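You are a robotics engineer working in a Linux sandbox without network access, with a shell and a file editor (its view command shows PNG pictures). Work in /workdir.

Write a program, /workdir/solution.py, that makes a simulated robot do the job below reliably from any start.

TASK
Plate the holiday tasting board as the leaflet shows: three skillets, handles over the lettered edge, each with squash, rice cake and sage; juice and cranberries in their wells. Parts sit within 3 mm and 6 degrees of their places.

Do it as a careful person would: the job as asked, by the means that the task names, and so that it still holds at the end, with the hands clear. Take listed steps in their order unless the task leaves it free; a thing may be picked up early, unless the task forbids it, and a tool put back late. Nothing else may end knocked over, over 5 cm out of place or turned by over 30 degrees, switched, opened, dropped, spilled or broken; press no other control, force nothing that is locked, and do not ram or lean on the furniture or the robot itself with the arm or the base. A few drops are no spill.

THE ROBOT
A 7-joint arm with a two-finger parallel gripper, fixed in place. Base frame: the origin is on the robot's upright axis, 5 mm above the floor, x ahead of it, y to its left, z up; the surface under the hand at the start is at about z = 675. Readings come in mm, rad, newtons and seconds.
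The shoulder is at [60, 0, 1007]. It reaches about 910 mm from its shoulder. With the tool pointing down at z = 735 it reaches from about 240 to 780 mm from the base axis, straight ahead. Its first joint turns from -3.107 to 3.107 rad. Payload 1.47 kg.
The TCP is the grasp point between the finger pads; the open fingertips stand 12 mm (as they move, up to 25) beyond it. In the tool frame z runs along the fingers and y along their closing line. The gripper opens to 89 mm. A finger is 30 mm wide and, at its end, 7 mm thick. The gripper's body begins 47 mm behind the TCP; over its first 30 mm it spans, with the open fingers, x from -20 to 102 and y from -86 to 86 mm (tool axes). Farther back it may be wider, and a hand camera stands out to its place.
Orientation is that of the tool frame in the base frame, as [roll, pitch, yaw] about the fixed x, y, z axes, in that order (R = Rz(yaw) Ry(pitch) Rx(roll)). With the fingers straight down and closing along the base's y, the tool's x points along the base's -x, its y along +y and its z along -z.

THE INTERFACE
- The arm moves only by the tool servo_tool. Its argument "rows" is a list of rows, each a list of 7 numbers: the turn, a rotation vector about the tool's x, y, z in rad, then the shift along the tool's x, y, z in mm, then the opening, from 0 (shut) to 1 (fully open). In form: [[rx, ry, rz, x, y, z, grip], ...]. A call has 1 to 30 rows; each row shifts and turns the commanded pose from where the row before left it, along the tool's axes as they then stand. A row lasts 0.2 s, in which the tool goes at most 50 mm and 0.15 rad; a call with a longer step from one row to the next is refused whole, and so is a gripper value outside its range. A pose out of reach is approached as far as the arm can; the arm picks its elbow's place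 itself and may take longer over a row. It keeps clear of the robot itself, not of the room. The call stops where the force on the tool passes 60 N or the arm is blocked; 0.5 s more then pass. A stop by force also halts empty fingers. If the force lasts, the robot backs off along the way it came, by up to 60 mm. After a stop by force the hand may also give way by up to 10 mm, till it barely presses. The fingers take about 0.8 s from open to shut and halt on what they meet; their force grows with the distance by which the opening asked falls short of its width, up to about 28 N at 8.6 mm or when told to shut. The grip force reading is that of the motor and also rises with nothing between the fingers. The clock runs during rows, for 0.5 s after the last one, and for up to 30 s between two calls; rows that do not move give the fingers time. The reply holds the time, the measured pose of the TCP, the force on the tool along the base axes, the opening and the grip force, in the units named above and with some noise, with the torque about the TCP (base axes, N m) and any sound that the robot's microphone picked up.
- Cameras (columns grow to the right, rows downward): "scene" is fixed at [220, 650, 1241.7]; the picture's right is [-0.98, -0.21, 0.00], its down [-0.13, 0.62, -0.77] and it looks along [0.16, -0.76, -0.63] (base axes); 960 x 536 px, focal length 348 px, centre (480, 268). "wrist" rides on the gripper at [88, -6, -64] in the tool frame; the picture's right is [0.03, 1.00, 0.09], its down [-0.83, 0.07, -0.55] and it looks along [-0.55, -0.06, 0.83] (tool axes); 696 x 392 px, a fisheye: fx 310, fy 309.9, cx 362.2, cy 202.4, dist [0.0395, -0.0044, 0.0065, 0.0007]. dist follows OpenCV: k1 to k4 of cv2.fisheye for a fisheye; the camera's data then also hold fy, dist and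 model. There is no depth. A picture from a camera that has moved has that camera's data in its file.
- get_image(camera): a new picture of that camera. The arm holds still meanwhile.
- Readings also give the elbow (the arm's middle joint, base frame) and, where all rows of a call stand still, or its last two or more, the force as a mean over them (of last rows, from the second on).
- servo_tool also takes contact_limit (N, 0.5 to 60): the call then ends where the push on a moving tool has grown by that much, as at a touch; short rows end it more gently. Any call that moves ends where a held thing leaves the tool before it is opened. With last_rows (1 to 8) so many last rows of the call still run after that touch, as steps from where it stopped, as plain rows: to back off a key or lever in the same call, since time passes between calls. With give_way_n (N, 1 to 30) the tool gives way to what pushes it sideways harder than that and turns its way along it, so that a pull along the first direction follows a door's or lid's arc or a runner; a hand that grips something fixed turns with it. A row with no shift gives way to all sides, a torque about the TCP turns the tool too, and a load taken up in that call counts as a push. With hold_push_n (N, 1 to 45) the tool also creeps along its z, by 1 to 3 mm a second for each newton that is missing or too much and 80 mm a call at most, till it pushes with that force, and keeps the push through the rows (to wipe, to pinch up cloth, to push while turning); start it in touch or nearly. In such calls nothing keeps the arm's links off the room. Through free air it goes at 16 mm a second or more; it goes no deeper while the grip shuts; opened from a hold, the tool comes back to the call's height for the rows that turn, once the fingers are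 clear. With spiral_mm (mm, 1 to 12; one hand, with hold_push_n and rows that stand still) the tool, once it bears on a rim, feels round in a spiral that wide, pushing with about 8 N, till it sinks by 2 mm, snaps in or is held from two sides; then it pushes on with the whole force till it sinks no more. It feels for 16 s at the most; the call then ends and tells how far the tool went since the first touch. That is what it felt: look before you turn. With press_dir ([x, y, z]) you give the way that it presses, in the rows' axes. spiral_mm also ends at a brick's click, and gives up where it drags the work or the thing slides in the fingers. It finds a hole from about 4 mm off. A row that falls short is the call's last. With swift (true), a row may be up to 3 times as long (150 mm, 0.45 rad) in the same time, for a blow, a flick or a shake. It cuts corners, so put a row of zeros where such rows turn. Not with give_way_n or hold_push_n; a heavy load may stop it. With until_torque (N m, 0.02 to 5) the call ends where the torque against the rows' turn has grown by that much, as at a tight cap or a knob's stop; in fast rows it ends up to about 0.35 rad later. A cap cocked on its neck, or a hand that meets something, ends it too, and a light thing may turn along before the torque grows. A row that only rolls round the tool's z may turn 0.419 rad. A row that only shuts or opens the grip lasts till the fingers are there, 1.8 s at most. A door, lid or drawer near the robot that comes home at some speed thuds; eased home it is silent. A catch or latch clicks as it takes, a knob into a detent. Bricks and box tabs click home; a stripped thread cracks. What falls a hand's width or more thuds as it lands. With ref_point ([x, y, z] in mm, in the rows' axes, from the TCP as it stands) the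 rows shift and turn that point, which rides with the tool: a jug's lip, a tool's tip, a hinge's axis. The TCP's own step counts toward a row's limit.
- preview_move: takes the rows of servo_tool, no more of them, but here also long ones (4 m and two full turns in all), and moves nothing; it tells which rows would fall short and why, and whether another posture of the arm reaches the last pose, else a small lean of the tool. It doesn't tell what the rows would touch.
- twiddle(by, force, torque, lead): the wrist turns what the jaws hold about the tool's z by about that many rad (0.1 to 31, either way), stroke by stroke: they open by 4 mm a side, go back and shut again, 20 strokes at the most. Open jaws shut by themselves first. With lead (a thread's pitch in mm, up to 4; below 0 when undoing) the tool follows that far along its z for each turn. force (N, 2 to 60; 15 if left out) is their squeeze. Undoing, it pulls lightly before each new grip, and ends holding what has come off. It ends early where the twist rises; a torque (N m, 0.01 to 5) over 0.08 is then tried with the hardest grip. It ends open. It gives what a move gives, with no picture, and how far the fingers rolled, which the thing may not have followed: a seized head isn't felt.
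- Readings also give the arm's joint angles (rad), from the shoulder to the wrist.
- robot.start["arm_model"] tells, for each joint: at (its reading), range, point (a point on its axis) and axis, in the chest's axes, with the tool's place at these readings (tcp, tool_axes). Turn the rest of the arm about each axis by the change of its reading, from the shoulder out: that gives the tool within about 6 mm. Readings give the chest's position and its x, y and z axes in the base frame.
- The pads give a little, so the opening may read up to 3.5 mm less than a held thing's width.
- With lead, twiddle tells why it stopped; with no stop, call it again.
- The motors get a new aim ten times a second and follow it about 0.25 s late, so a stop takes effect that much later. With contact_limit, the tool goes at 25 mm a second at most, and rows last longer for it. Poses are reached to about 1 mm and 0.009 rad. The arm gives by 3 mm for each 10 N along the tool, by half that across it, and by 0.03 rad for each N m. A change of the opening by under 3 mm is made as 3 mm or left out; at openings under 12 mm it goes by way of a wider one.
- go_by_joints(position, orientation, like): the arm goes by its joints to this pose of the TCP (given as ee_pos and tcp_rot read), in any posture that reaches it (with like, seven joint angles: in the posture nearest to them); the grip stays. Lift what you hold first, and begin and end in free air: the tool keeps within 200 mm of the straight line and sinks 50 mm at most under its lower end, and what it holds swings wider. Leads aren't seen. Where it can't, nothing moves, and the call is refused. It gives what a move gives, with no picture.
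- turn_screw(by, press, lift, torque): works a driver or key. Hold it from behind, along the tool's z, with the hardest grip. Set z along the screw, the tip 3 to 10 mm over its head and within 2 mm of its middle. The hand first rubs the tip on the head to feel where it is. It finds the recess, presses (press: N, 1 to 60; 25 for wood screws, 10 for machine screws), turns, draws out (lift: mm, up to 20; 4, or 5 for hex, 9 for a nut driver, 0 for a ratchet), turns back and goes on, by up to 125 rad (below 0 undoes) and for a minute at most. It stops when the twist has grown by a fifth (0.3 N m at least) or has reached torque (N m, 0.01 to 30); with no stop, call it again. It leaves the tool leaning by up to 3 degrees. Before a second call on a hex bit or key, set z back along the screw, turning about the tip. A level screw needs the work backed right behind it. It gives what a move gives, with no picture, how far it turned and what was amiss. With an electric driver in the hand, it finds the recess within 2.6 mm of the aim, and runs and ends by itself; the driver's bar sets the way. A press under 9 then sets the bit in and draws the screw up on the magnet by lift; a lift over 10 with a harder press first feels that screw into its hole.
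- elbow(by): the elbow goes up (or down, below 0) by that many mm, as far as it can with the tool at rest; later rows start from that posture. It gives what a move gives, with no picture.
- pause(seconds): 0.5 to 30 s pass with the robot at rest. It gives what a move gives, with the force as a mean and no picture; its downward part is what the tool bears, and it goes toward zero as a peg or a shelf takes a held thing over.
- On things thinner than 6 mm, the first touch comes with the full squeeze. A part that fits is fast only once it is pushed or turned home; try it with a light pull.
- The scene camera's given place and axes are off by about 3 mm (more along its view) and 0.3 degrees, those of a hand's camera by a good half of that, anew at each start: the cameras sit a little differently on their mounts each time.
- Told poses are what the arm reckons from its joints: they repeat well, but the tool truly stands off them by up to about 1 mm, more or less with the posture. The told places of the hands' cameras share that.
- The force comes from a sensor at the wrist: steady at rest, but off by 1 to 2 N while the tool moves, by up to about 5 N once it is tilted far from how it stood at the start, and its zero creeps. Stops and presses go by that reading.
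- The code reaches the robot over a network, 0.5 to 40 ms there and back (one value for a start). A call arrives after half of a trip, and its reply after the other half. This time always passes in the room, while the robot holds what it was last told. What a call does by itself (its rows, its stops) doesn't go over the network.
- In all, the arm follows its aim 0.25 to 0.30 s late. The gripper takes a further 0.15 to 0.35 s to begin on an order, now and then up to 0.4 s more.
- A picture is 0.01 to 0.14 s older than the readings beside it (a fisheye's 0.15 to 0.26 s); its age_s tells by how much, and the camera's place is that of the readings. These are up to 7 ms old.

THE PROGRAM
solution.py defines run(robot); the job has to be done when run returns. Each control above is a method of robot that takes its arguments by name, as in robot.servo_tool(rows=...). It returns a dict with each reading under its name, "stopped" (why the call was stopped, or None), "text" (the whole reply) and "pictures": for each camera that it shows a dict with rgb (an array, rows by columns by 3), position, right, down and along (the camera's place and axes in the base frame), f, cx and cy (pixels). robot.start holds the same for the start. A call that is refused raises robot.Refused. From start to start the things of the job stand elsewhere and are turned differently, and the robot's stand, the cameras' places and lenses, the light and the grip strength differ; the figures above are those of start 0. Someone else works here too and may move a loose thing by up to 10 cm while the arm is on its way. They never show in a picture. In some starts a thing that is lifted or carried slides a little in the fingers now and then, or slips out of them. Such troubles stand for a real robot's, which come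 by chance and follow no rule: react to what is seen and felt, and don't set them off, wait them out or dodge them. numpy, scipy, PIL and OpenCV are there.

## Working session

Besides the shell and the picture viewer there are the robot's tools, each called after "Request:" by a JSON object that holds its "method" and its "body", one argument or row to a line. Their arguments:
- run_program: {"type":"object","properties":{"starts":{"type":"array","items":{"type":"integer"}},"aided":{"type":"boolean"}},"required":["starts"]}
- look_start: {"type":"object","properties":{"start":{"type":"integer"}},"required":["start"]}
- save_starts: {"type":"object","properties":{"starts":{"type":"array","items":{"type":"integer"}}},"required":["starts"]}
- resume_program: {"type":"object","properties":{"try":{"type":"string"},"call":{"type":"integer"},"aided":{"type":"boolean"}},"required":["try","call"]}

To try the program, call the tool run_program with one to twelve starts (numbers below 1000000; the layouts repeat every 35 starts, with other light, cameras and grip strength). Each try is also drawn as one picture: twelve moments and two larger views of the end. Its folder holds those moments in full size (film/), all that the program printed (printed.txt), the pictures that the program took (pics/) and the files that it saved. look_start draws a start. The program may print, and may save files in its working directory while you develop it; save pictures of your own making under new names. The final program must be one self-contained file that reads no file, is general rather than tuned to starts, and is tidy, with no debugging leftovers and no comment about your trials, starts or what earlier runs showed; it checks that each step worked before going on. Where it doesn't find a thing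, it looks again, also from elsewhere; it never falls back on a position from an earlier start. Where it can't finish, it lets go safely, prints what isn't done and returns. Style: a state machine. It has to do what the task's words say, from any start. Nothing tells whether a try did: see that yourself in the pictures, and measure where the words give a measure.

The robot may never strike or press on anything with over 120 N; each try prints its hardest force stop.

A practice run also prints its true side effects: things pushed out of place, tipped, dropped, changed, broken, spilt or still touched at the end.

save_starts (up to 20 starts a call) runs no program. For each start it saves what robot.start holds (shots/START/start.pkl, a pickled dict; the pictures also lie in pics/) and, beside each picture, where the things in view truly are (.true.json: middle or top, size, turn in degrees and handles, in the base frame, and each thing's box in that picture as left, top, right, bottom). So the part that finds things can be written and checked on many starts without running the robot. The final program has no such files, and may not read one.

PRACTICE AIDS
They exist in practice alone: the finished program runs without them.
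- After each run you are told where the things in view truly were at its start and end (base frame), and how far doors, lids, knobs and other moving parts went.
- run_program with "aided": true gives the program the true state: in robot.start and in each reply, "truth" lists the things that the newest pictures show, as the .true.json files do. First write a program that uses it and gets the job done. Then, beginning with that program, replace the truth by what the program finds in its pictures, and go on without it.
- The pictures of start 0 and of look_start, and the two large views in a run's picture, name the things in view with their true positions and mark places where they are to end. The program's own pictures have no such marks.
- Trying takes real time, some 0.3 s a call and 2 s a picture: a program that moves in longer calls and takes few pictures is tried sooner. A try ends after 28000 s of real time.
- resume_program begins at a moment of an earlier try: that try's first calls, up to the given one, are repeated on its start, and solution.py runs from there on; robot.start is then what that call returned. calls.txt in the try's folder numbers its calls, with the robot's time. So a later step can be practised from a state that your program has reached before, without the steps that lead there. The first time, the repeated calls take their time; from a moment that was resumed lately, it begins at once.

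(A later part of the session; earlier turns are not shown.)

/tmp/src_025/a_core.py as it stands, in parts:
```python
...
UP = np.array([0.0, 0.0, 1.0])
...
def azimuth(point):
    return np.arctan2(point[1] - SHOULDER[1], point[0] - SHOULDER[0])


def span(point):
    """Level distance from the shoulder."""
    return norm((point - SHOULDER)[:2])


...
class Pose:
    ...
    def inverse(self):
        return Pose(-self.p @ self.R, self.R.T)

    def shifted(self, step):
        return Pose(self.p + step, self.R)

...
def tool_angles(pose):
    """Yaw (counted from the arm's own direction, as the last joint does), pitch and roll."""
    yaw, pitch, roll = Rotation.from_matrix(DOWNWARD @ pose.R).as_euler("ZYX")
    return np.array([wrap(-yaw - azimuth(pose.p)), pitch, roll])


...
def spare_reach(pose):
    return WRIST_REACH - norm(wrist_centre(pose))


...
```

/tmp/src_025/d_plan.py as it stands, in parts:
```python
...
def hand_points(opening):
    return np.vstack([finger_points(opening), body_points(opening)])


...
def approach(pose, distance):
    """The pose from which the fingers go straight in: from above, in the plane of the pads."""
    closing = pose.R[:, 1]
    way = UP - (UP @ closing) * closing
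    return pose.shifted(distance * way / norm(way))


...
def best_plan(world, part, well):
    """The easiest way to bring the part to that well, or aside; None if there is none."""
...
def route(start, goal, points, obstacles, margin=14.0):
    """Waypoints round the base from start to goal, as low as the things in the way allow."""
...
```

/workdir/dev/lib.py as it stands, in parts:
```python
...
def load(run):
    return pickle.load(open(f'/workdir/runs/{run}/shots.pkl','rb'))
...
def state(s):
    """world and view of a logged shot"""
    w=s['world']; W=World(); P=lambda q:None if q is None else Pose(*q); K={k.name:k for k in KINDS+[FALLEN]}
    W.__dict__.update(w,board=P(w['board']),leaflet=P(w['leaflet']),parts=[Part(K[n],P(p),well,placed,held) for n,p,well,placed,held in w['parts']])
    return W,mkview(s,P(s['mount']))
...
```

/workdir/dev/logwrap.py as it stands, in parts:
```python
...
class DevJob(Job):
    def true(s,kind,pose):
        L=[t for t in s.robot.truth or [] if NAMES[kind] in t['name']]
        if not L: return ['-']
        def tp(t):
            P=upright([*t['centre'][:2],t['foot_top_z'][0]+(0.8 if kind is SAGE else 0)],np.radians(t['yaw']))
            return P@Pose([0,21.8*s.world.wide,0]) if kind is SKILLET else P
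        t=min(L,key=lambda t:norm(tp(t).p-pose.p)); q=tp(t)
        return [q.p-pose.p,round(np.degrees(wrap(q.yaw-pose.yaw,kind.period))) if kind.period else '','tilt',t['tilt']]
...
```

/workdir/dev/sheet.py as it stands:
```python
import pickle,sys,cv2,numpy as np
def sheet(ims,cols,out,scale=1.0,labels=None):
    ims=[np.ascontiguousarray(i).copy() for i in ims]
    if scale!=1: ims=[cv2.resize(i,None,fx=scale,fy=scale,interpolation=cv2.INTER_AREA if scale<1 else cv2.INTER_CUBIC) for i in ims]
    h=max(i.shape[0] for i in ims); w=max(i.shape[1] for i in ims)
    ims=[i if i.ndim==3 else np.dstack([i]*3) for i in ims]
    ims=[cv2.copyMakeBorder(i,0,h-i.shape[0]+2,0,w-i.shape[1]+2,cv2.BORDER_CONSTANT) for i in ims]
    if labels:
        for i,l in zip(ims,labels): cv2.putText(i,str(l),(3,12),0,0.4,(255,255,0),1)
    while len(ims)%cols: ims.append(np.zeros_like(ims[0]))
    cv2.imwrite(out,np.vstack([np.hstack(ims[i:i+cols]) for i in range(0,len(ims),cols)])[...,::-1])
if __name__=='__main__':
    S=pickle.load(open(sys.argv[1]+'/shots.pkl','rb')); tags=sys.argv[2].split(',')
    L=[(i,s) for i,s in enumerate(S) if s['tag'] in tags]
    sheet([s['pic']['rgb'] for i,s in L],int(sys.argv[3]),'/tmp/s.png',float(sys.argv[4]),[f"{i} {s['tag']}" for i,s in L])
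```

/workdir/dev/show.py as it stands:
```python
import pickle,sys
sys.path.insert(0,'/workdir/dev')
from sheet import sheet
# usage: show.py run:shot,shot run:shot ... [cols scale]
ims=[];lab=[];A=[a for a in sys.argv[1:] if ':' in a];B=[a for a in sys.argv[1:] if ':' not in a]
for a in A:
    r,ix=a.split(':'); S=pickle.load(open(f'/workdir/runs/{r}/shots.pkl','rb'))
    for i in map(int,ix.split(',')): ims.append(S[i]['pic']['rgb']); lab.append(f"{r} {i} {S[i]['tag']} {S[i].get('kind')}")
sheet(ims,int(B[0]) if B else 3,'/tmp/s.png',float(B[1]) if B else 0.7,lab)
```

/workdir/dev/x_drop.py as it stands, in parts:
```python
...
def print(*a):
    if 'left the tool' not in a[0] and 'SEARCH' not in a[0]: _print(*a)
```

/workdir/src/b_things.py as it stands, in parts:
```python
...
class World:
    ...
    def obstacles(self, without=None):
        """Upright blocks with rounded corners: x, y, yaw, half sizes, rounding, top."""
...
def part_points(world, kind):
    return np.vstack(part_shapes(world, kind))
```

```bash
cd /workdir/dev && python show.py 026_start54:0,1,2,3,4,5,6,12,13,14,15,16,17,18,19,20 4 0.55; python - <<'E'
from lib import *
import json
for s in range(25):
    for f in glob.glob(f'/workdir/shots/{s}/pics/*scene*.true.json'):
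        T=json.load(open(f))
        T=T if isinstance(T,list) else T.get('things',T)
        r=[(round(float(span(np.array(t['centre'])))),round(np.degrees(azimuth(np.array(t['centre'])))),t['name'][:8]) for t in T if 'centre' in t]
        print(s,len(r),'min',min(r),'max',max(r),'az',min(x[1] for x in r),max(x[1] for x in r))
E
```

```text
0 16 min (436, -27, 'mini ski') max (759, -22, 'small ju') az -40 45
1 16 min (327, 11, 'squash s') max (735, -34, 'small ju') az -63 31
2 16 min (445, 12, 'squash s') max (789, -56, 'small ju') az -58 28
3 16 min (434, -10, 'tasting ') max (803, -34, 'small ju') az -55 37
4 16 min (430, -37, 'mini ski') max (790, -14, 'small ju') az -43 57
5 16 min (256, -14, 'small ju') max (772, 34, 'sage tip') az -58 46
6 16 min (272, 31, 'small ju') max (728, 87, 'sage tip') az -13 98
7 16 min (394, -35, 'mini ski') max (778, -35, 'small ju') az -56 32
8 16 min (301, -2, 'mini ski') max (755, 52, 'sage tip') az -31 66
9 16 min (309, 13, 'mini ski') max (751, 44, 'sage tip') az -35 53
10 16 min (366, -24, 'tasting ') max (783, -41, 'mini ski') az -70 37
11 16 min (388, -45, 'mini ski') max (752, -40, 'small ju') az -53 38
12 16 min (397, 19, 'tasting ') max (671, 52, 'sage tip') az -47 62
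13 16 min (415, -24, 'tasting ') max (792, -67, 'small ju') az -68 34
14 16 min (389, 1, 'tasting ') max (824, -18, 'mini ski') az -47 53
15 16 min (429, 13, 'tasting ') max (800, -8, 'small ju') az -33 59
16 16 min (336, -7, 'mini ski') max (825, -20, 'mini ski') az -39 55
17 16 min (298, 12, 'mini ski') max (755, 55, 'sage tip') az -32 64
18 16 min (358, -25, 'mini ski') max (683, 46, 'sage tip') az -36 54
19 16 min (204, -18, 'small ju') max (773, -39, 'mini ski') az -60 60
20 16 min (349, 29, 'squash s') max (655, -34, 'mini ski') az -62 44
21 16 min (261, 2, 'mini ski') max (785, -49, 'small ju') az -62 36
22 16 min (387, -7, 'tasting ') max (740, -28, 'mini ski') az -59 42
23 16 min (449, -30, 'mini ski') max (735, -38, 'small ju') az -38 48
24 16 min (374, -12, 'tasting ') max (831, -27, 'mini ski') az -63 40
```

View /tmp/s.png

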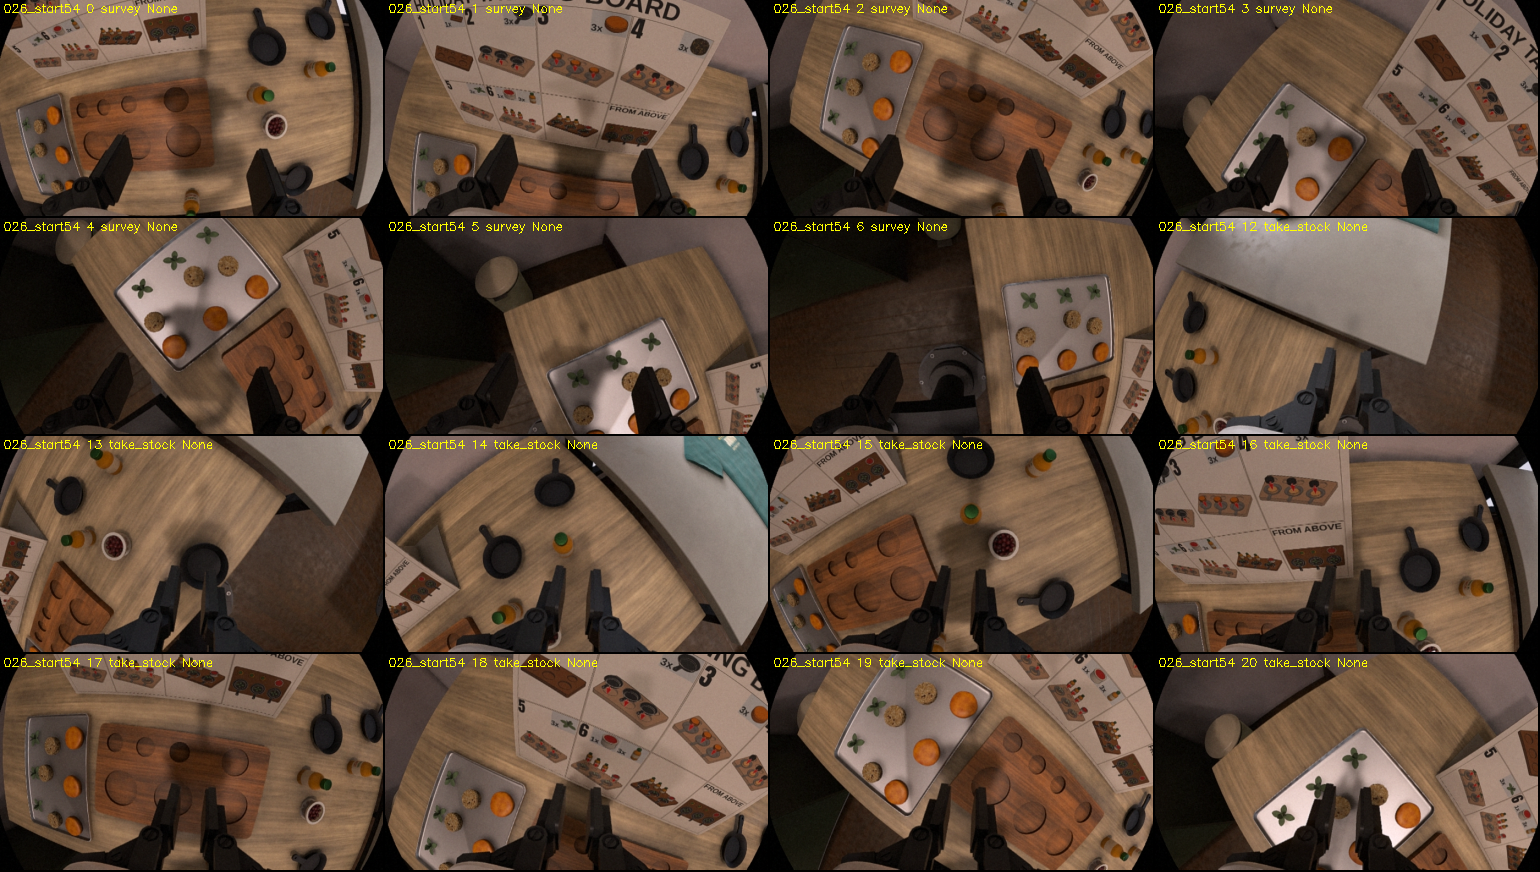

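```bash
cd /workdir && for s in 49 50 51 54 55 56 57 58 59; do echo == $s; grep -n -E "DROP|AFTER|!!" runs/026_start$s/log.txt | grep -v "left the tool" | sed -e 's/others tilted//' -e "s/Setback//" | cut -c1-170 | awk '{k=$0; sub(/^[0-9]+:/,"",k); if(k!=p) print; p=k}' | head -24; done
```

```text
== 49
40:    DROP at 5 of 5 [ 564.9 -192.   737.4]
44:    AFTER skillet [ 592.6 -155.8  659.5] true [0.3 0.5 0.5] 0 tilt 0  []
54:    DROP at 4 of 5 [ 477.3 -189.7  737.5]
58:    AFTER skillet [ 421.1 -207.6  659.5] true [0.8 0.2 0.5] 0 tilt 0  []
172:    DROP at 13 of 13 [495.6  -6.  739. ]
176:    AFTER squash [507.5  18.  680.2] true [1.5 1.  0.8]  tilt 0  []
219:    DROP at 19 of 12 [421.5   1.9 749.6]
223:    AFTER rice cake [427.5  11.8 691.5] true [ 0.5  0.2 -0.5]  tilt 0  []
248:    DROP at 15 of 14 [493.2   1.9 742.6]
252:    AFTER rice cake [505.6  37.8 680.2] true [-0.6 -0.8  0.8]  tilt 0  []
348:    DROP at 1 of 13 [ 479.  -308.6  780.6]
352:    AFTER fallen bottle [ 507.5 -297.1  659.5] true [ 1.5  1.1 -1.5] 88 tilt 92  [('small juice bottle', 92)]
361:    DROP at 8 of 16 [ 542.1 -272.1  799.8]
365:    AFTER juice bottle [ 544.1 -314.2  659.5] true [-0.1  1.2  0.5]  tilt 0  [('small juice bottle', 92)]
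378:    AFTER fallen bottle [644.  -57.4 659.5] true [ 0.   1.4 -3.5] -88 tilt 92  [('small juice bottle', 92), ('small juice bottle', 92)]
399:    AFTER fallen bottle [ 469.5 -273.1  659.5] true [ 0.5  1.1 -7.5] -91 tilt 92  [('small juice bottle', 92), ('small juice bottle', 92)]
412:  !! ('something is in the way of the fallen bottle')
== 50
113:    DROP at 19 of 12 [536.8   1.4 746.8]
117:    AFTER squash [536.9  -4.5 689.8] true [1.1 0.5 0.2]  tilt 0  []
154:  !! ('the squash is not under the fingers')
181:  !! ('the fingers did not get hold of the squash')
271:  !! ('the fingers did not get hold of the rice cake')
297:    DROP at 16 of 16 [533.9 183.7 767.7]
302:    AFTER sage [534.  183.7 677.5] true [11.  14.3  5.3] -18 tilt 71  [('sage tip', 71)]
341:  !! ('there is no way to take the sage')
407:    DROP at 17 of 12 [476.9 -44.7 818.7]
411:    AFTER fallen bottle [ 528.  -189.6  674.7] true [-0.   0.6 -3.7] 77 tilt 92  [('sage tip', 21), ('small juice bottle', 92)]
== 51
39:    DROP at 0 of 5 [417.3 -49.2 855.1]
43:    AFTER skillet [391.1 -14.9 776.9] true [-1.3 -2.4 -0.9] 0 tilt 0  []
74:  !! ('the skillet is not under the fingers')
109:    DROP at 0 of 23 [ 767.6 -205.1  827. ]
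113:    AFTER skillet [ 799.6 -268.5  776.9] true [ 2.8  0.  -0.9] -114 tilt 0  []
140:    DROP at 8 of 7 [527.2 167.5 855.4]
144:    AFTER squash [527.4 165.5 793.6] true [ 0.6 -0.5 -0.6]  tilt 0  []
185:  !! ('the squash is not under the fingers')
272:  !! ('the fingers met something on their way to the squash')
278:  !! ('the squash is not under the fingers')
410:    DROP at 20 of 12 [622.9  61.3 907.1]
414:    AFTER fallen bottle [622.6  23.4 797.3] true [ 0.4 -1.4 -9.3] 89 tilt 91  [('small juice bottle', 91)]
423:    DROP at 19 of 12 [622.7  60.8 924.1]
427:    AFTER fallen bottle [702.8  32.7 776.9] true [ 0.2 -0.7 -5.9] -100 tilt 92  [('small juice bottle', 92), ('small juice bottle', 92)]
436:  !! ('the juice bottle did not get there: None')
486:    AFTER fallen bottle [620.6  21.4 797.3] true [  1.4  -0.4 -10.3] 88 tilt 92  [('small juice bottle', 92), ('small juice bottle', 92)]
500:  !! ('the juice bottle did not get there: None')
558:    AFTER fallen bottle [702.8  32.7 776.9] true [ 0.2 -0.7 -5.9] -102 tilt 92  [('small juice bottle', 92)]
588:    AFTER fallen bottle [700.8  32.7 776.9] true [ 2.2 -0.7 -5.9] -102 tilt 92  [('small juice bottle', 92)]
== 54
17:  !! ("the hand did not get there: stopped in row 10: the arm was blocked (arm near the robot's body); the commanded pose is now the measured one")
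98:    DROP at 1 of 7 [342.1 259.7 801.9]
102:    AFTER squash [318.3 281.8 725.9] true [-0.3 -0.8  4.1]  tilt 0  []
111:    DROP at 1 of 6 [418.1 235.7 808.5]
115:    AFTER squash [410.2 271.6 725.9] true [-0.2 -0.6  4.1]  tilt 10  [('squash slice', 10)]
171:    DROP at 9 of 9 [410.4 200.9 811.7]
175:    AFTER rice cake [396.7 239.1 725.9] true [ 0.3 -0.1 -0.9]  tilt 24  [('rice cake', 24)]
185:    DROP at 13 of 9 [424.7 148.6 817.6]
189:    AFTER rice cake [429.  164.8 760.2] true [ 0.  -0.8 -0.2]  tilt 0  [('rice cake', 24)]
246:    DROP at 1 of 11 [356.8 404.8 797.4]
250:    AFTER sage [334.7 438.9 725.9] true [ 0.3 -0.9  3.9] 1 tilt 0  []
259:    DROP at 8 of 11 [447.8 275.2 816.2]
263:    AFTER sage [452.  287.  725.9] true [ 0.  -1.   3.9] 0 tilt 0  []
272:    DROP at 7 of 11 [490.9 286.4 813.4]
276:    AFTER sage [501.6 306.1 725.9] true [ 0.4 -1.1  3.9] 0 tilt 0  []
363:    DROP at 25 of 17 [534.5  58.  939.6]
367:    AFTER juice bottle [578.2  52.2 725.9] true [-0.2  0.8  0.1]  tilt 0  []
== 55
45:  !! ('the board is not where it was')
75:  !! ('the skillet does not stay level when held by its handle')
158:    DROP at 9 of 9 [418.6 -24.9 777.8]
162:    AFTER squash [428.5  11.3 693.5] true [-1.5 -3.3 22.5]  tilt 17  [('squash slice', 17)]
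180:  !! ('there is no way to take the squash')
207:    DROP at 6 of 10 [443.  128.6 771.9]
211:    AFTER rice cake [428.9 154.6 696.9] true [ 1.1 -1.6  1.1]  tilt 0  [('squash slice', 17)]
320:    DROP at 21 of 15 [ 487.  -191.6  829.3]
324:    AFTER juice bottle [ 482.9 -223.7  693.5] true [-0.9 -0.3  0.5]  tilt 0  [('squash slice', 16)]
== 56
129:    DROP at 3 of 10 [489.4  96.9 778.3]
133:    AFTER squash [487.1 136.8 695.1] true [0.9 0.2 1.9]  tilt 12  [('squash slice', 12)]
154:  !! ('the squash is not under the fingers')
313:    DROP at 28 of 18 [ 567.9 -149.   906.6]
317:    AFTER fallen bottle [ 697.3 -108.5  695.1] true [ 0.7  0.5 -3.1] -89 tilt 91  [('small juice bottle', 91)]
339:  !! ('there is no way to take the fallen bottle')
== 57
98:    DROP at 1 of 13 [475.6 178.8 819.7]
102:    AFTER squash [462.  222.5 752.8] true [1.  0.5 1.2]  tilt 0  []
157:    DROP at 19 of 15 [475.9 -87.4 831.7]
161:    AFTER rice cake [491.8 -49.3 780.1] true [ 0.2 -0.7 -0.1]  tilt 3  []
170:    DROP at 21 of 16 [ 482.  -100.8  844.2]
174:    AFTER rice cake [ 516.  -112.8  769.4] true [ 0.   0.8 -0.4]  tilt 16  [('rice cake', 16)]
184:    DROP at 19 of 16 [509.9 -90.9 844.4]
188:    AFTER rice cake [541.8 -54.8 769.4] true [ 0.2 -1.2 -1.4]  tilt 15  [('rice cake', 15)]
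299:    DROP at 11 of 11 [562.5 107.5 842.2]
303:    AFTER sage [568.8 113.3 749.9] true [ 1.2 -0.3 -0.1] 1 tilt 0  []
== 58
37:  !! ('the skillet does not stay level when held by its handle')
67:    DROP at 12 of 22 [613.9 -18.6 814.1]
71:    AFTER skillet [650.2   1.1 757.1] true [ 1.2 -0.  -0.1] 0 tilt 0  []
117:    DROP at 16 of 10 [668.4  74.8 812.3]
121:    AFTER squash [670.4  71.1 753.4] true [ 1.6  0.9 -0.4]  tilt 0  []
130:    DROP at 4 of 9 [592.  194.6 807.3]
134:    AFTER squash [572.2 212.4 736.8] true [0.8 1.6 0.2]  tilt 0  []
301:    DROP at 11 of 13 [590.3 232.7 825.5]
305:    AFTER sage [584.2 240.9 736.8] true [ 1.8  0.1 -2. ] 3 tilt 27  [('sage tip', 27)]
314:    DROP at 6 of 12 [586.3 293.4 816.5]
318:    AFTER sage [580.5 309.5 739.9] true [0.5 0.5 0.9] 1 tilt 0  [('sage tip', 27)]
340:  !! ('the sage is not under the fingers')
362:  !! ('the fingers met something on their way to the sage')
== 59
37:  !! ('the skillet does not stay level when held by its handle')
47:  !! ('the board is not where it was')
106:  !! ('the skillet did not get there: None')
194:    DROP at 7 of 8 [460.2  -7.4 920.4]
198:    AFTER squash [477.9  22.3 829.6] true [-1.9 -2.3 21.4]  tilt 20  [('squash slice', 20)]
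216:  !! ('there is no way to take the squash')
278:    DROP at 11 of 12 [532.8  73.1 930.5]
282:    AFTER sage [527.3  97.4 833.4] true [-1.3 -1.4 -1.6] 5 tilt 22  [('sage tip', 22)]
293:    AFTER sage [499.7 301.3 833.4] true [-0.7 -0.3 -0.6] 1 tilt 0  [('sage tip', 22)]
353:    DROP at 10 of 9 [ 441.6 -160.2  978.8]
357:    AFTER juice bottle [ 471.8 -185.8  855.1] true [-0.8  0.8 -1.1]  tilt 0  []
366:    DROP at 4 of 10 [ 534.2 -283.3  972. ]
370:    AFTER juice bottle [ 550.  -311.1  829.6] true [ 0.   0.1 -0.6]  tilt 0  []
```

```bash
cd /workdir && grep -h -B3 "left the tool\|no longer in" runs/02[0-5]*/log.txt | grep -E "stop|width|CARRY" | cut -c1-150 | head -60; for s in 50 55 59 56 51 49; do grep -n -E "^(LOOK|SEARCH|GRASP)|!!|AFTER" runs/026_start$s/log.txt | grep -B1 -E "no way|not under|in the way" | head -2 | cut -c1-100; done
```

```text
    width 19.93 19.60 ask 6.93 N 20.90
CARRY call 405 shot 81 juice bottle
    stop 406 stopped in row 6: the held thing left the tool; the commanded pose is  [ 461.  -401.3  825.9] [-0.3 -0.4  0.6]
  !! Setback('the juice bottle did not get there: stopped in row 6: the held thing left the tool; the commanded pose is now the measured one')
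    stop 430 stopped in row 5: the held thing left the tool; the commanded pose is  [ 426.9 -427.5  930.1] [0.6 0.3 0.3]
  !! Setback('the juice bottle was not lifted: stopped in row 5: the held thing left the tool; the commanded pose is now the measured one')
    width 21.78 22.00 ask 8.78 N 20.10
CARRY call 450 shot 92 juice bottle
    stop 451 stopped in row 6: the held thing left the tool; the commanded pose is  [376.  -44.2 943.4] [ 0.2  0.2 -0.1]
  !! Setback('the juice bottle did not get there: stopped in row 6: the held thing left the tool; the commanded pose is now the measured one')
    stop 62 stopped in row 5: the held thing left the tool; the commanded pose is  [ 344.4 -421.1  826.5] [ 0.4  0.1 -0.4]
  !! Setback('the skillet was not lifted: stopped in row 5: the held thing left the tool; the commanded pose is now the measured one')
    stop 276 stopped in row 5: the held thing left the tool; the commanded pose is  [512.6 206.7 830. ] [-0.3  0.2 -1.1]
  !! Setback('the rice cake was not lifted: stopped in row 5: the held thing left the tool; the commanded pose is now the measured one')
    stop 401 stopped in row 1: the held thing left the tool; the commanded pose is  [ 469.3 -574.3  873.3] [ 0.3 -0.1  0.2]
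    stop 241 stopped in row 1: the held thing left the tool; the commanded pose is  [396.2 442.5 699.5] [0.  0.1 0.3]
    stop 371 stopped in row 5: the held thing left the tool; the commanded pose is  [570.4 -78.2 727.3] [0.5 0.1 0.1]
  !! Setback('the cranberry pot was not lifted: stopped in row 5: the held thing left the tool; the commanded pose is now the measured one')
    stop 499 stopped in row 1: the held thing left the tool; the commanded pose is  [508.5 248.6 791.4] [ 0.2  0.  -0.4]
    stop 502 stopped in row 1: the held thing left the tool; the commanded pose is  [508.6 248.8 791.1] [-0.1  0.1 -0.2]
    width 16.86 16.80 ask 3.86 N 28.10
CARRY call 57 shot 15 skillet
    stop 58 stopped in row 9: the held thing left the tool; the commanded pose is  [501.4 -52.7 778.9] [0.  0.  0.2]
  !! Setback('the skillet did not get there: stopped in row 9: the held thing left the tool; the commanded pose is now the measured one')
    width 16.86 16.80 ask 3.86 N 27.80
CARRY call 196 shot 43 skillet
    stop 197 stopped in row 6: the held thing left the tool; the commanded pose is  [361.3 -96.4 764.7] [ 0.3 -0.1  0. ]
  !! Setback('the skillet did not get there: stopped in row 6: the held thing left the tool; the commanded pose is now the measured one')
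    width 17.02 17.10 ask 4.02 N 27.40
CARRY call 118 shot 34 skillet
    stop 119 stopped in row 5: the held thing left the tool; the commanded pose is  [ 695.3 -146.1  815.2] [-0.4  0.3  0. ]
  !! Setback('the skillet did not get there: stopped in row 5: the held thing left the tool; the commanded pose is now the measured one')
    width 17.02 17.10 ask 4.02 N 28.20
CARRY call 140 shot 39 skillet
    stop 141 stopped in row 5: the held thing left the tool; the commanded pose is  [ 689.3 -128.1  814.2] [-0.1  0.4  0.2]
  !! Setback('the skillet did not get there: stopped in row 5: the held thing left the tool; the commanded pose is now the measured one')
    stop 451 stopped in row 5: the held thing left the tool; the commanded pose is  [ 591.7 -536.3  967.4] [0.4 0.1 0.1]
  !! Setback('the juice bottle was not lifted: stopped in row 5: the held thing left the tool; the commanded pose is now the measured one')
    width 16.94 17.20 ask 3.94 N 26.00
CARRY call 131 shot 37 skillet
    stop 134 stopped in row 5: the held thing left the tool; the commanded pose is  [544.2 -51.1 808.5] [ 0.3 -0.1 -0.8]
  !! Setback('the skillet did not get there: stopped in row 5: the held thing left the tool; the commanded pose is now the measured one')
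    stop 182 stopped in row 5: the held thing left the tool; the commanded pose is  [ 552.5 -111.3  789. ] [-0.2 -0.2 -0.9]
  !! Setback('the skillet was not lifted: stopped in row 5: the held thing left the tool; the commanded pose is now the measured one')
    stop 315 stopped in row 1: the held thing left the tool; the commanded pose is  [544.2 435.  773.4] [-0.1  0.2 -0.7]
  !! Setback('the rice cake was not lifted: stopped in row 1: the held thing left the tool; the commanded pose is now the measured one')
    stop 259 stopped in row 1: the held thing left the tool; the commanded pose is  [581.2 205.6 790.3] [ 0.2  0.2 -0.1]
    width 21.93 22.10 ask 8.93 N 27.70
CARRY call 403 shot 70 juice bottle
    stop 404 stopped in row 7: the held thing left the tool; the commanded pose is  [ 372.3 -512.5  888.4] [ 0.2 -0.3 -0.3]
  !! Setback('the juice bottle did not get there: stopped in row 7: the held thing left the tool; the commanded pose is now the measured one')
    stop 467 stopped in row 5: the held thing left the tool; the commanded pose is  [ 370.  -726.7  889.5] [ 0.3 -0.6 -1.3]
  !! Setback('the juice bottle was not lifted: stopped in row 5: the held thing left the tool; the commanded pose is now the measured one')
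    stop 267 stopped in row 1: the held thing left the tool; the commanded pose is  [344.1 516.9 728.9] [-0.4 -0.1 -0.1]
    stop 314 stopped in row 1: the held thing left the tool; the commanded pose is  [488.3 529.9 729.1] [ 0.3 -0.2 -0.5]
    width 5.50 5.70 ask -7.50 N 27.80
CARRY call 145 shot 29 skillet
    stop 146 stopped in row 14: the held thing left the tool; the commanded pose is [582.   69.3 778.2] [-0.2  0.1  0. ]
  !! Setback('the skillet did not get there: stopped in row 14: the held thing left the tool; the commanded pose is now the measured one')
    width 19.05 18.80 ask 6.05 N 20.10
152:GRASP call 234 shot 54 squash
154:  !! Setback('the squash is not under the fingers')
179:LOOK call 278 shot 56 squash
180:  !! Setback('there is no way to take the squash')
215:LOOK call 320 shot 55 squash
216:  !! Setback('there is no way to take the squash')
152:GRASP call 233 shot 52 squash
154:  !! Setback('the squash is not under the fingers')
72:GRASP call 113 shot 26 skillet
74:  !! Setback('the skillet is not under the fingers')
403:GRASP call 621 shot 122 fallen bottle
412:  !! Setback('something is in the way of the fallen bottle')
```

```bash
cd /workdir && sed -n 113,200p runs/026_start50/log.txt | grep -v "stop " | cut -c1-150 | head -70; grep -n -B2 "no way" runs/026_start50/log.txt | head -3; sed -n 400,414p runs/026_start49/log.txt | cut -c1-170; sed -n 428,445p runs/026_start51/log.txt | cut -c1-170;  sed -n 98,108p runs/026_start59/log.txt | cut -c1-170
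```

```text
    DROP at 19 of 12 [536.8   1.4 746.8]
  !! Setback('the squash did not get there: the held thing left the tool')
SEARCH call 182 shot 43 squash
    find_stray ('squash', array([536.9,  -4.5, 689.8]), 0)
    AFTER squash [536.9  -4.5 689.8] true [1.1 0.5 0.2]  tilt 0 others tilted []
CHOOSE call 189 shot 45 
LOOK call 189 shot 45 squash
    seen [446.4 351.  677.5] true [0.6 0.  0.5]  tilt 0 r 522 cost 7.04 [-2.6  0.2  0. ] [-1.8  0.2  0. ] 0
GRASP call 192 shot 46 squash
    there 1.00 [-0.2  0.6  0. ]
    grip 48.78 50.00 2.80
    width 49.88 50.00 ask 48.78 N 2.40
CARRY call 200 shot 47 squash
    measure_board [-0.3 -0.1  0. ] 0.95
    inhand [0.6 0.1 1.3]  tilt 0 50.00 2.90
SET_DOWN call 202 shot 48 squash
    lower [-0.4 -0.4  9.7] 2.40
CHECK call 206 shot 48 squash
    measure_board [-0.2  0.2  0. ] 0.99
    RESULT squash True 1.76 0.00 [0.5 1.7 0. ] true [ 1.5 -6.2  0.2]  tilt 0
CHOOSE call 210 shot 49 
LOOK call 210 shot 49 squash
    seen [525.9 367.9 677.5] true [0.1 0.1 0.5]  tilt 0 r 594 cost 3.69 [0.6 0.  0. ] [-0.2  0.   0. ] 1
GRASP call 213 shot 50 squash
    there 1.00 [ 0.2 -1.1  0. ]
    grip 48.78 50.00 3.00
    width 49.88 50.00 ask 48.78 N 3.00
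CARRY call 221 shot 51 squash
    measure_board [0.7 1.1 0. ] 0.63
    inhand [0.2 0.1 0.3]  tilt 0 50.00 2.80
SET_DOWN call 223 shot 52 squash
    lower [ 0.2 -0.2  0. ] 2.60
CHECK call 227 shot 52 squash
    measure_board [-0.  0.  0.] 0.98
    RESULT squash True 1.54 0.00 [ 0.8 -1.3  0. ] true [ 1.3 -1.4  0.2]  tilt 0
CHOOSE call 231 shot 53 
LOOK call 231 shot 53 squash
    seen [538.7   4.  689.8] true [-0.7 -8.   0.2]  tilt 0 r 478 cost 9.35 [-0.   0.2 -0. ] [-0.4  0.2  0. ] 2
GRASP call 234 shot 54 squash
    there 0.35 [-3.3 -2.8  0. ]
  !! Setback('the squash is not under the fingers')
CHOOSE call 239 shot 55 
LOOK call 239 shot 55 squash
    seen [537.8  -4.  689.8] true [ 0.2 -0.   0.2]  tilt 0 r 478 cost 10.29 [1.8 0.3 0. ] [-0.2  0.3  0. ] 2
GRASP call 243 shot 56 squash
    there 0.70 [ 1.9 -2.1  0. ]
    grip 48.78 50.00 2.60
    width 49.88 50.00 ask 48.78 N 2.90
CARRY call 251 shot 57 squash
    measure_board [0.4 0.1 0. ] 0.70
    inhand [ 6.5  1.8 14.6]  tilt 0 50.00 3.10
SET_DOWN call 253 shot 58 squash
    lower [-0.2 -0.2 -3.3] 3.60
CHECK call 257 shot 58 squash
    measure_board [ 0.1 -0.4  0. ] 0.96
    RESULT squash False 7.37 0.00 [ 7.1  2.  -0. ] true [7.1 2.5 0.2]  tilt 0
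CHOOSE call 261 shot 59 
LOOK call 261 shot 59 squash
    seen [482.1 206.2 689.8] true [-0.1  0.8  0.2]  tilt 0 r 469 cost 7.24 [-0.2  0.2  0. ] [-0.2  0.2  0. ] 2
GRASP call 264 shot 60 squash
    there 0.93 [-1.9 -0.7  0. ]
    grip 48.12 48.10 0.50
    grip 47.53 47.70 0.70
    grip 46.54 46.70 0.40
    grip 50.20 49.60 0.40
    grip 49.50 50.00 0.40
  !! Setback('the fingers did not get hold of the squash')
CHOOSE call 289 shot 61 
LOOK call 289 shot 61 squash
    seen [481.8 201.3 689.8] true [0.2 0.7 0.2]  tilt 0 r 467 cost 7.46 [-1.   0.2  0. ] [-0.4  0.2  0. ] 2
339-CHOOSE call 553 shot 112 
340-LOOK call 553 shot 112 sage
341:  !! Setback('there is no way to take the sage')
CHOOSE call 618 shot 121 
LOOK call 618 shot 121 fallen bottle
    seen [644.8 -57.5 659.5] true [-0.8  1.5 -3.5] -89 tilt 92 r 587 cost 0.55 [ 2.  -0.3  0. ] [1.5 1.2 0. ] None
GRASP call 621 shot 122 fallen bottle
    there 0.75 [0.8 0.2 0. ]
    grip 20.55 30.00 25.80
    width 33.55 30.00 ask 20.55 N 26.40
CARRY call 629 shot 123 fallen bottle
    inhand [ -8.   -9.7 -60.6] 93 tilt 18 29.20 23.50
SET_DOWN call 630 shot 123 fallen bottle
    stop 631 stopped in row 3: the force on the tool changed by as much as was aske [ 556.  -353.1  721.9] [-0.4  0.3 -0.7]
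    lower [-0.3  0.9 20.6] 23.20
  !! Setback('something is in the way of the fallen bottle')
SET_ASIDE call 632 shot 123 fallen bottle
CARRY call 632 shot 123 fallen bottle
CHOOSE call 643 shot 118 
LOOK call 643 shot 118 juice bottle
    seen [ 561.9 -405.4  776.9] true [ 0.1 -0.6 -0.9]  tilt 0 r 645 cost 0.08 [0.7 0.  0. ] [-0.1  0.   0. ] 0
GRASP call 646 shot 119 juice bottle
    there 1.00 [-1.1 -0.3  0. ]
    grip 8.00 21.30 27.70
    width 21.00 21.30 ask 8.00 N 28.00
CARRY call 654 shot 120 juice bottle
  !! Setback('the juice bottle did not get there: None')
SET_ASIDE call 656 shot 120 juice bottle
CARRY call 656 shot 120 juice bottle
  !! Setback('the juice bottle did not get there: None')
SET_ASIDE call 658 shot 120 juice bottle
CARRY call 658 shot 120 juice bottle
    inhand [ 0.1 -0.5 -0.8]  tilt 0 21.30 27.60
SET_DOWN call 659 shot 120 juice bottle
    stop 661 stopped in row 11: the force on the tool changed by as much as was ask [392.1 -16.1 869. ] [-0.6  0.3  0.8]
    lower [ 0.4 -0.1  0. ] 28.40
CHOOSE call 147 shot 27 
LOOK call 147 shot 27 skillet
    seen [ 298.1 -489.5  829.6] true [ 0.2  1.  -0.6] 0 tilt 0 r 497 cost 2.20 [ 2.   0.  -0.7] [ 0.5  0.  -0.7] 2
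GRASP call 150 shot 28 skillet
    there 0.88 [-0.7  2.5  0. ]
    grip -7.50 5.60 23.00
    width 5.50 5.60 ask -7.50 N 22.70
CARRY call 158 shot 29 skillet
  !! Setback('the skillet did not get there: None')
SET_ASIDE call 160 shot 29 skillet
CARRY call 160 shot 29 skillet
```

```bash
cd /workdir && sed -n 652,660p runs/026_start51/calls.txt | cut -c1-400; sed -n 156,162p runs/026_start59/calls.txt | cut -c1-400; sed -n 108,125p runs/026_start59/log.txt | cut -c1-170;  grep -c "there: None" runs/02*/log.txt | grep -v ":0"
```

```text
652 894.5 s servo_tool
653 895.5 s pause
654 897.1 s servo_tool
655 903.6 s servo_tool
656 904.3 s servo_tool
657 908.2 s servo_tool
658 908.9 s servo_tool
659 910.6 s servo_tool
660 911.9 s servo_tool
156 257.6 s servo_tool
157 258.7 s pause
158 260.2 s servo_tool
159 265.6 s servo_tool
160 268.7 s servo_tool
161 272.3 s servo_tool
162 273.9 s servo_tool
CARRY call 160 shot 29 skillet
    inhand [-0.2 -1.  -0.7] 0 tilt 1 5.60 22.40
SET_DOWN call 161 shot 29 skillet
    stop 163 stopped in row 14: the force on the tool changed by as much as was ask [ 499.2 -308.5  862.7] [ 0.   0.6 -0.9]
    stop 165 stopped in row 5: the force on the tool changed by as much as was aske [ 499.  -307.7  862.7] [-0.1  0.5 -1.3]
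    lower [-0.6 -0.  -4.1] 22.40
CHOOSE call 167 shot 29 
LOOK call 167 shot 29 skillet
    seen [ 515.4 -359.1  829.6] true [-0.5  1.2 -0.6] -1 tilt 0 r 593 cost 0.24 [0.3 0.  0.7] [0.1 0.  0.7] 2
GRASP call 171 shot 30 skillet
    there 0.66 [ 0.  -2.7  0. ]
    grip -7.50 5.60 22.70
    width 5.50 5.60 ask -7.50 N 22.90
CARRY call 179 shot 31 skillet
    measure_board [-0.6 -2.1  0. ] 0.94
    inhand [-0.5  2.4 -1.5] -1 tilt 1 5.60 22.40
SET_DOWN call 181 shot 32 skillet
    stop 183 stopped in row 8: the force on the tool changed by as much as was aske [311.3 -71.5 885. ] [-0.3 -0.5 -3.1]
runs/023_start18/log.txt:2
runs/026_start51/log.txt:8
runs/026_start59/log.txt:1
```

```bash
cd /workdir/dev && grep -B1 "no way" ../runs/026_start56/log.txt | head -1;  python show.py 026_start55:56 026_start59:55 026_start50:112 026_start56:86 026_start49:121,122 026_start51:52,53,54 3 0.7
```

```text
LOOK call 499 shot 96 fallen bottle
```

View /tmp/s.png

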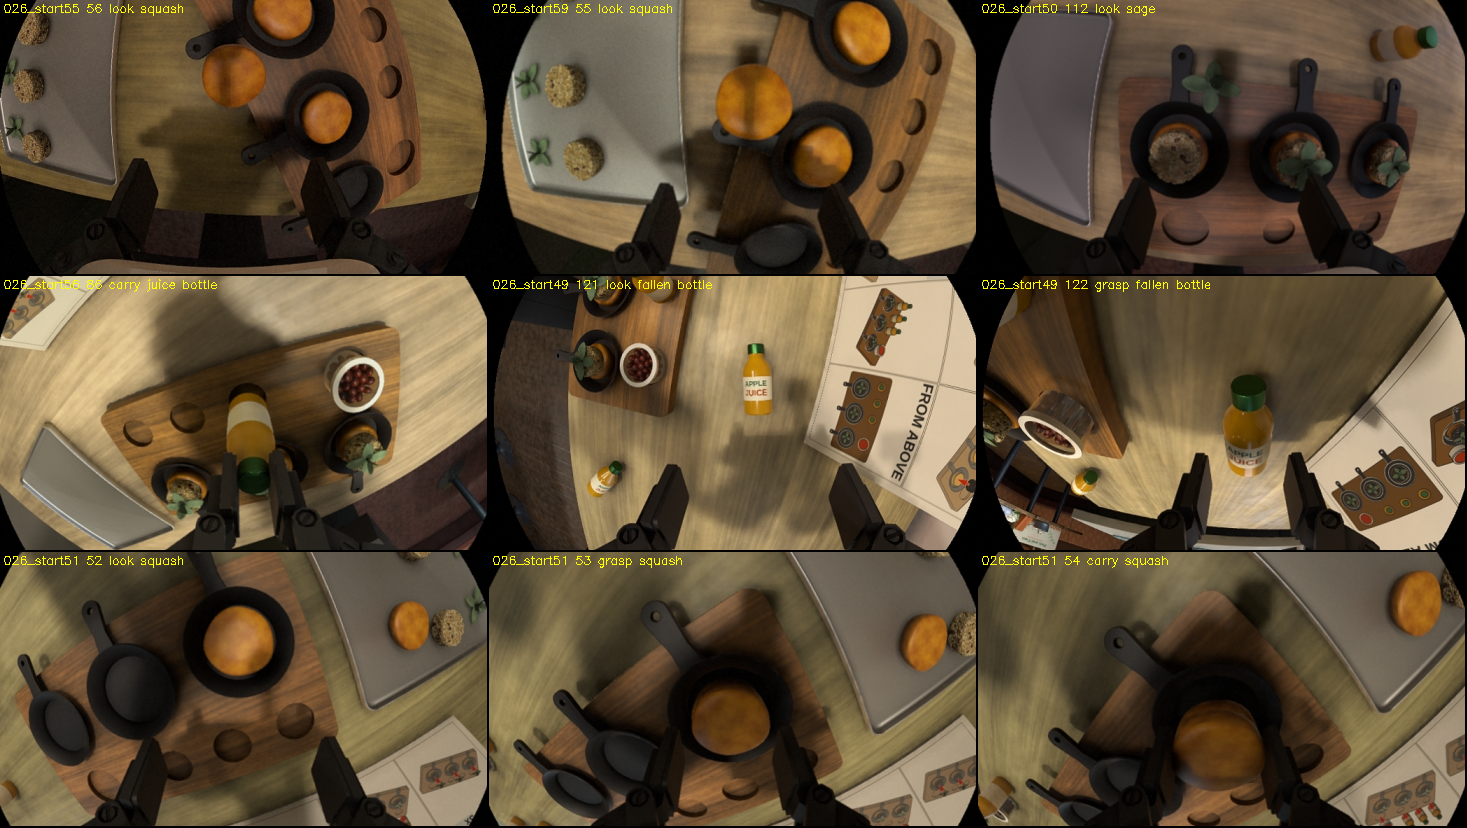

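```bash
cd /workdir && cat > solution.py <<'E'
def run(robot):
    print(robot.start["text"][:900])
E
cd dev; python - <<'E'
from lib import *
for run,i in (('026_start51',119),('026_start59',28)):
    S=load(run); W,v=state(S[i]); p=W.parts[S[i]['part']]
    well=0 if '51' in run else 2
    if '59' in run: W.handles_slip=True
    pl=best_plan(W,p,well)
    print(pl.pick.p,pl.put.p,W.leaflet.p,W.leaflet.yaw,W.table)
    pts=np.vstack([hand_points(21),pl.hold.tool.inverse()@part_points(W,p.kind)])
    for w in route(approach(pl.pick,25),pl.put.shifted(24*UP),pts,W.obstacles(without=p)): print(w.p,tool_angles(w),spare_reach(w).round())
E
```

```text
[ 561.92 -405.44  869.88] [622.69  60.95 882.87] [734.07 201.84 776.9 ] 0.08884579768338415 776.8979946320841
[ 561.92 -405.44  894.88] [0.68 0.   0.  ] 55.0
[ 580.58 -370.78  895.8 ] [0.62 0.   0.  ] 61.0
[ 596.9  -335.36  896.73] [0.57 0.   0.  ] 66.0
[ 610.86 -299.33  897.65] [0.51 0.   0.  ] 72.0
[ 622.44 -262.86  898.57] [0.45 0.   0.  ] 78.0
[ 631.66 -226.09  899.49] [0.4 0.  0. ] 83.0
[ 638.5  -189.18  900.41] [0.34 0.   0.  ] 89.0
[ 642.99 -152.28  904.28] [0.28 0.   0.  ] 94.0
[ 645.16 -115.53  930.9 ] [0.22 0.   0.  ] 92.0
[645.04 -79.08 940.63] [0.17 0.   0.  ] 95.0
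[642.68 -43.08 940.63] [0.11 0.   0.  ] 101.0
[638.12  -7.65 940.63] [0.05 0.   0.  ] 106.0
[631.44  27.07 940.63] [-0.  0.  0.] 112.0
[622.69  60.95 940.63] [-0.06  0.    0.  ] 118.0
[622.69  60.95 906.87] [-0.06  0.    0.  ] 128.0
[ 259.68 -455.29  863.67] [294.22  22.24 883.45] [699.23  -7.08 829.58] 0.0046510419024823335 829.5800227272774
[ 248.13 -445.01  883.31] [ 2.01  0.   -0.67] 352.0
[ 275.56 -415.    884.82] [ 1.92  0.   -0.67] 374.0
[ 299.47 -383.53  886.33] [ 1.82  0.   -0.67] 394.0
[ 319.81 -350.96  887.84] [ 1.73  0.   -0.67] 412.0
[ 336.55 -317.65  889.35] [ 1.63  0.   -0.67] 429.0
[ 349.73 -283.97  890.86] [ 1.53  0.   -0.67] 444.0
[ 359.37 -250.25  892.36] [ 1.44  0.   -0.67] 458.0
[ 365.57 -216.85  903.19] [ 1.34  0.   -0.67] 467.0
[ 368.45 -184.09  904.35] [ 1.25  0.   -0.67] 476.0
[ 368.14 -152.28  904.35] [ 1.15  0.   -0.67] 483.0
[ 364.82 -121.71  919.43] [ 1.05  0.   -0.67] 481.0
[358.69 -92.66 919.43] [ 0.96  0.   -0.67] 482.0
[349.97 -65.36 919.43] [ 0.86  0.   -0.67] 482.0
[338.89 -40.04 919.43] [ 0.76  0.   -0.67] 479.0
[325.72 -16.9  919.43] [ 0.67  0.   -0.67] 475.0
[310.74   3.91 919.43] [ 0.57  0.   -0.67] 470.0
[294.22  22.24 919.43] [ 0.48  0.   -0.67] 465.0
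[294.22  22.24 907.45] [ 0.48  0.   -0.67] 471.0
```

Request:
{"method": "resume_program", "body": {
  "try": "026_start51",
  "call": 655,
  "aided": true
}}

```text
start 51: the program ran to its end; ended at 904 s after 0 calls; force stops 0; side effects: tb juice0 is still touched; picture: runs/027_start51/film.png
truly, at the start (base frame, mm): tasting board middle [562.0, 58.0, 787.0], turned -87.0 degrees; mini skillet middle [393.0, -41.0, 787.0], turned 3.0 degrees; small juice bottle middle [562.0, -406.0, 817.0], turned 110.0 degrees; squash slice middle [402.0, 321.0, 788.0], turned -27.0 degrees; rice cake middle [389.0, 406.0, 790.0], turned 17.0 degrees; sage tip middle [388.0, 476.0, 790.0], turned -45.0 degrees; mini skillet middle [559.0, -210.0, 787.0], turned -176.0 degrees; small juice bottle middle [597.0, -307.0, 817.0], turned -5.0 degrees; squash slice middle [478.0, 317.0, 788.0], turned 117.0 degrees; rice cake middle [475.0, 388.0, 790.0], turned 160.0 degrees; sage tip middle [477.0, 484.0, 790.0], turned -37.0 degrees; mini skillet middle [833.0, -289.0, 787.0], turned 78.0 degrees; small juice bottle middle [406.0, -190.0, 817.0], turned 39.0 degrees; squash slice middle [564.0, 351.0, 788.0], turned -162.0 degrees; rice cake middle [582.0, 414.0, 790.0], turned -175.0 degrees; sage tip middle [567.0, 493.0, 790.0], turned -29.0 degrees
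truly, at the end (base frame, mm): tasting board middle [562.0, 58.0, 787.0], turned -87.0 degrees; mini skillet middle [508.0, 55.0, 800.0], turned -87.0 degrees; small juice bottle middle [628.0, 68.0, 870.0], turned 114.0 degrees; squash slice middle [528.0, 166.0, 801.0], turned -39.0 degrees; rice cake middle [532.0, 55.0, 818.0], turned 5.0 degrees; sage tip middle [532.0, 55.0, 837.0], turned -88.0 degrees; mini skillet middle [503.0, 165.0, 800.0], turned -87.0 degrees; small juice bottle middle [703.0, 32.0, 793.0], turned -100.0 degrees; squash slice middle [537.0, -55.0, 801.0], turned -117.0 degrees; rice cake middle [537.0, -55.0, 818.0], turned 148.0 degrees; sage tip middle [537.0, -56.0, 837.0], turned -87.0 degrees; mini skillet middle [512.0, -56.0, 800.0], turned -87.0 degrees; small juice bottle middle [626.0, 30.0, 819.0], turned 13.0 degrees; squash slice middle [532.0, 56.0, 801.0], turned -159.0 degrees; rice cake middle [582.0, 414.0, 790.0], turned -175.0 degrees; sage tip middle [567.0, 493.0, 790.0], turned -29.0 degrees
time: 903.6
ee_pos: [626.4, 68.1, 922.1]
tcp_rot: [-3.128, -0.029, 0.061]
ft_force: [0.5, 7.3, 22.1]
ft_torque: [0.29, -0.17, 0.02]
opening: 21.3
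finger_force: 28.0
joint angles: [0.4, 0.37, -0.33, 1.721, 0.15, 1.045, -0.042]
elbow: [206.8, 44.0, 1262.0]
joints allow a turn about the tool's z of: [3.491, -3.142]
chest position: [-0.3, -0.0, 1006.9]
chest axes: [[1.0, 0.0, 0.0004], [0.0, 1.0, -0.0001], [-0.0004, 0.0001, 1.0]]
```

Request:
{"method": "resume_program", "body": {
  "try": "026_start59",
  "call": 159,
  "aided": true
}}

```text
start 59: the program ran to its end; ended at 266 s after 0 calls; force stops 0; side effects: tb skillet0 is still touched; picture: runs/028_start59/film.png
truly, at the start (base frame, mm): tasting board middle [426.0, -76.0, 842.0], turned 168.0 degrees; mini skillet middle [296.0, -465.0, 842.0], turned -177.0 degrees; small juice bottle middle [596.0, -537.0, 879.0], turned 12.0 degrees; squash slice middle [431.0, 135.0, 843.0], turned -106.0 degrees; rice cake middle [408.0, 201.0, 845.0], turned 98.0 degrees; sage tip middle [405.0, 294.0, 844.0], turned -46.0 degrees; mini skillet middle [449.0, -346.0, 842.0], turned 14.0 degrees; small juice bottle middle [587.0, -391.0, 879.0], turned -120.0 degrees; squash slice middle [508.0, 133.0, 843.0], turned -155.0 degrees; rice cake middle [488.0, 219.0, 845.0], turned 10.0 degrees; sage tip middle [497.0, 301.0, 844.0], turned -38.0 degrees; mini skillet middle [802.0, -374.0, 842.0], turned 85.0 degrees; small juice bottle middle [587.0, -323.0, 879.0], turned -32.0 degrees; squash slice middle [603.0, 122.0, 843.0], turned 89.0 degrees; rice cake middle [608.0, 232.0, 845.0], turned -140.0 degrees; sage tip middle [589.0, 307.0, 844.0], turned -30.0 degrees
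truly, at the end (base frame, mm): tasting board middle [426.0, -76.0, 842.0], turned 168.0 degrees; mini skillet middle [403.0, -181.0, 884.0], turned 175.0 degrees; small juice bottle middle [596.0, -537.0, 879.0], turned 12.0 degrees; squash slice middle [431.0, 135.0, 843.0], turned -106.0 degrees; rice cake middle [408.0, 201.0, 845.0], turned 98.0 degrees; sage tip middle [405.0, 294.0, 844.0], turned -46.0 degrees; mini skillet middle [439.0, -21.0, 858.0], turned 167.0 degrees; small juice bottle middle [587.0, -391.0, 879.0], turned -120.0 degrees; squash slice middle [508.0, 133.0, 843.0], turned -155.0 degrees; rice cake middle [488.0, 219.0, 845.0], turned 10.0 degrees; sage tip middle [497.0, 301.0, 844.0], turned -38.0 degrees; mini skillet middle [551.0, -45.0, 858.0], turned 168.0 degrees; small juice bottle middle [587.0, -323.0, 879.0], turned -32.0 degrees; squash slice middle [603.0, 122.0, 843.0], turned 89.0 degrees; rice cake middle [608.0, 232.0, 845.0], turned -140.0 degrees; sage tip middle [589.0, 307.0, 844.0], turned -30.0 degrees
time: 265.6
ee_pos: [367.6, -166.0, 905.3]
tcp_rot: [2.477, -0.002, 0.702]
ft_force: [-0.1, 0.1, -2.1]
ft_torque: [0.1, 0.14, 0.03]
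opening: 5.6
finger_force: 22.6
joint angles: [-0.857, -0.73, 0.668, 3.068, 0.274, 0.134, -1.168]
elbow: [-23.1, 146.1, 1253.2]
out of reach, approached as far as the arm can: row 19 (row 19: the arm would meet the robot's body; short by 14.0 mm and 0.0 rad)
joints allow a turn about the tool's z of: [0.0, -2.793]
chest position: [0.1, 0.2, 1006.9]
chest axes: [[1.0, 0.0, -0.0001], [0.0, 1.0, 0.0], [0.0001, 0.0, 1.0]]
```

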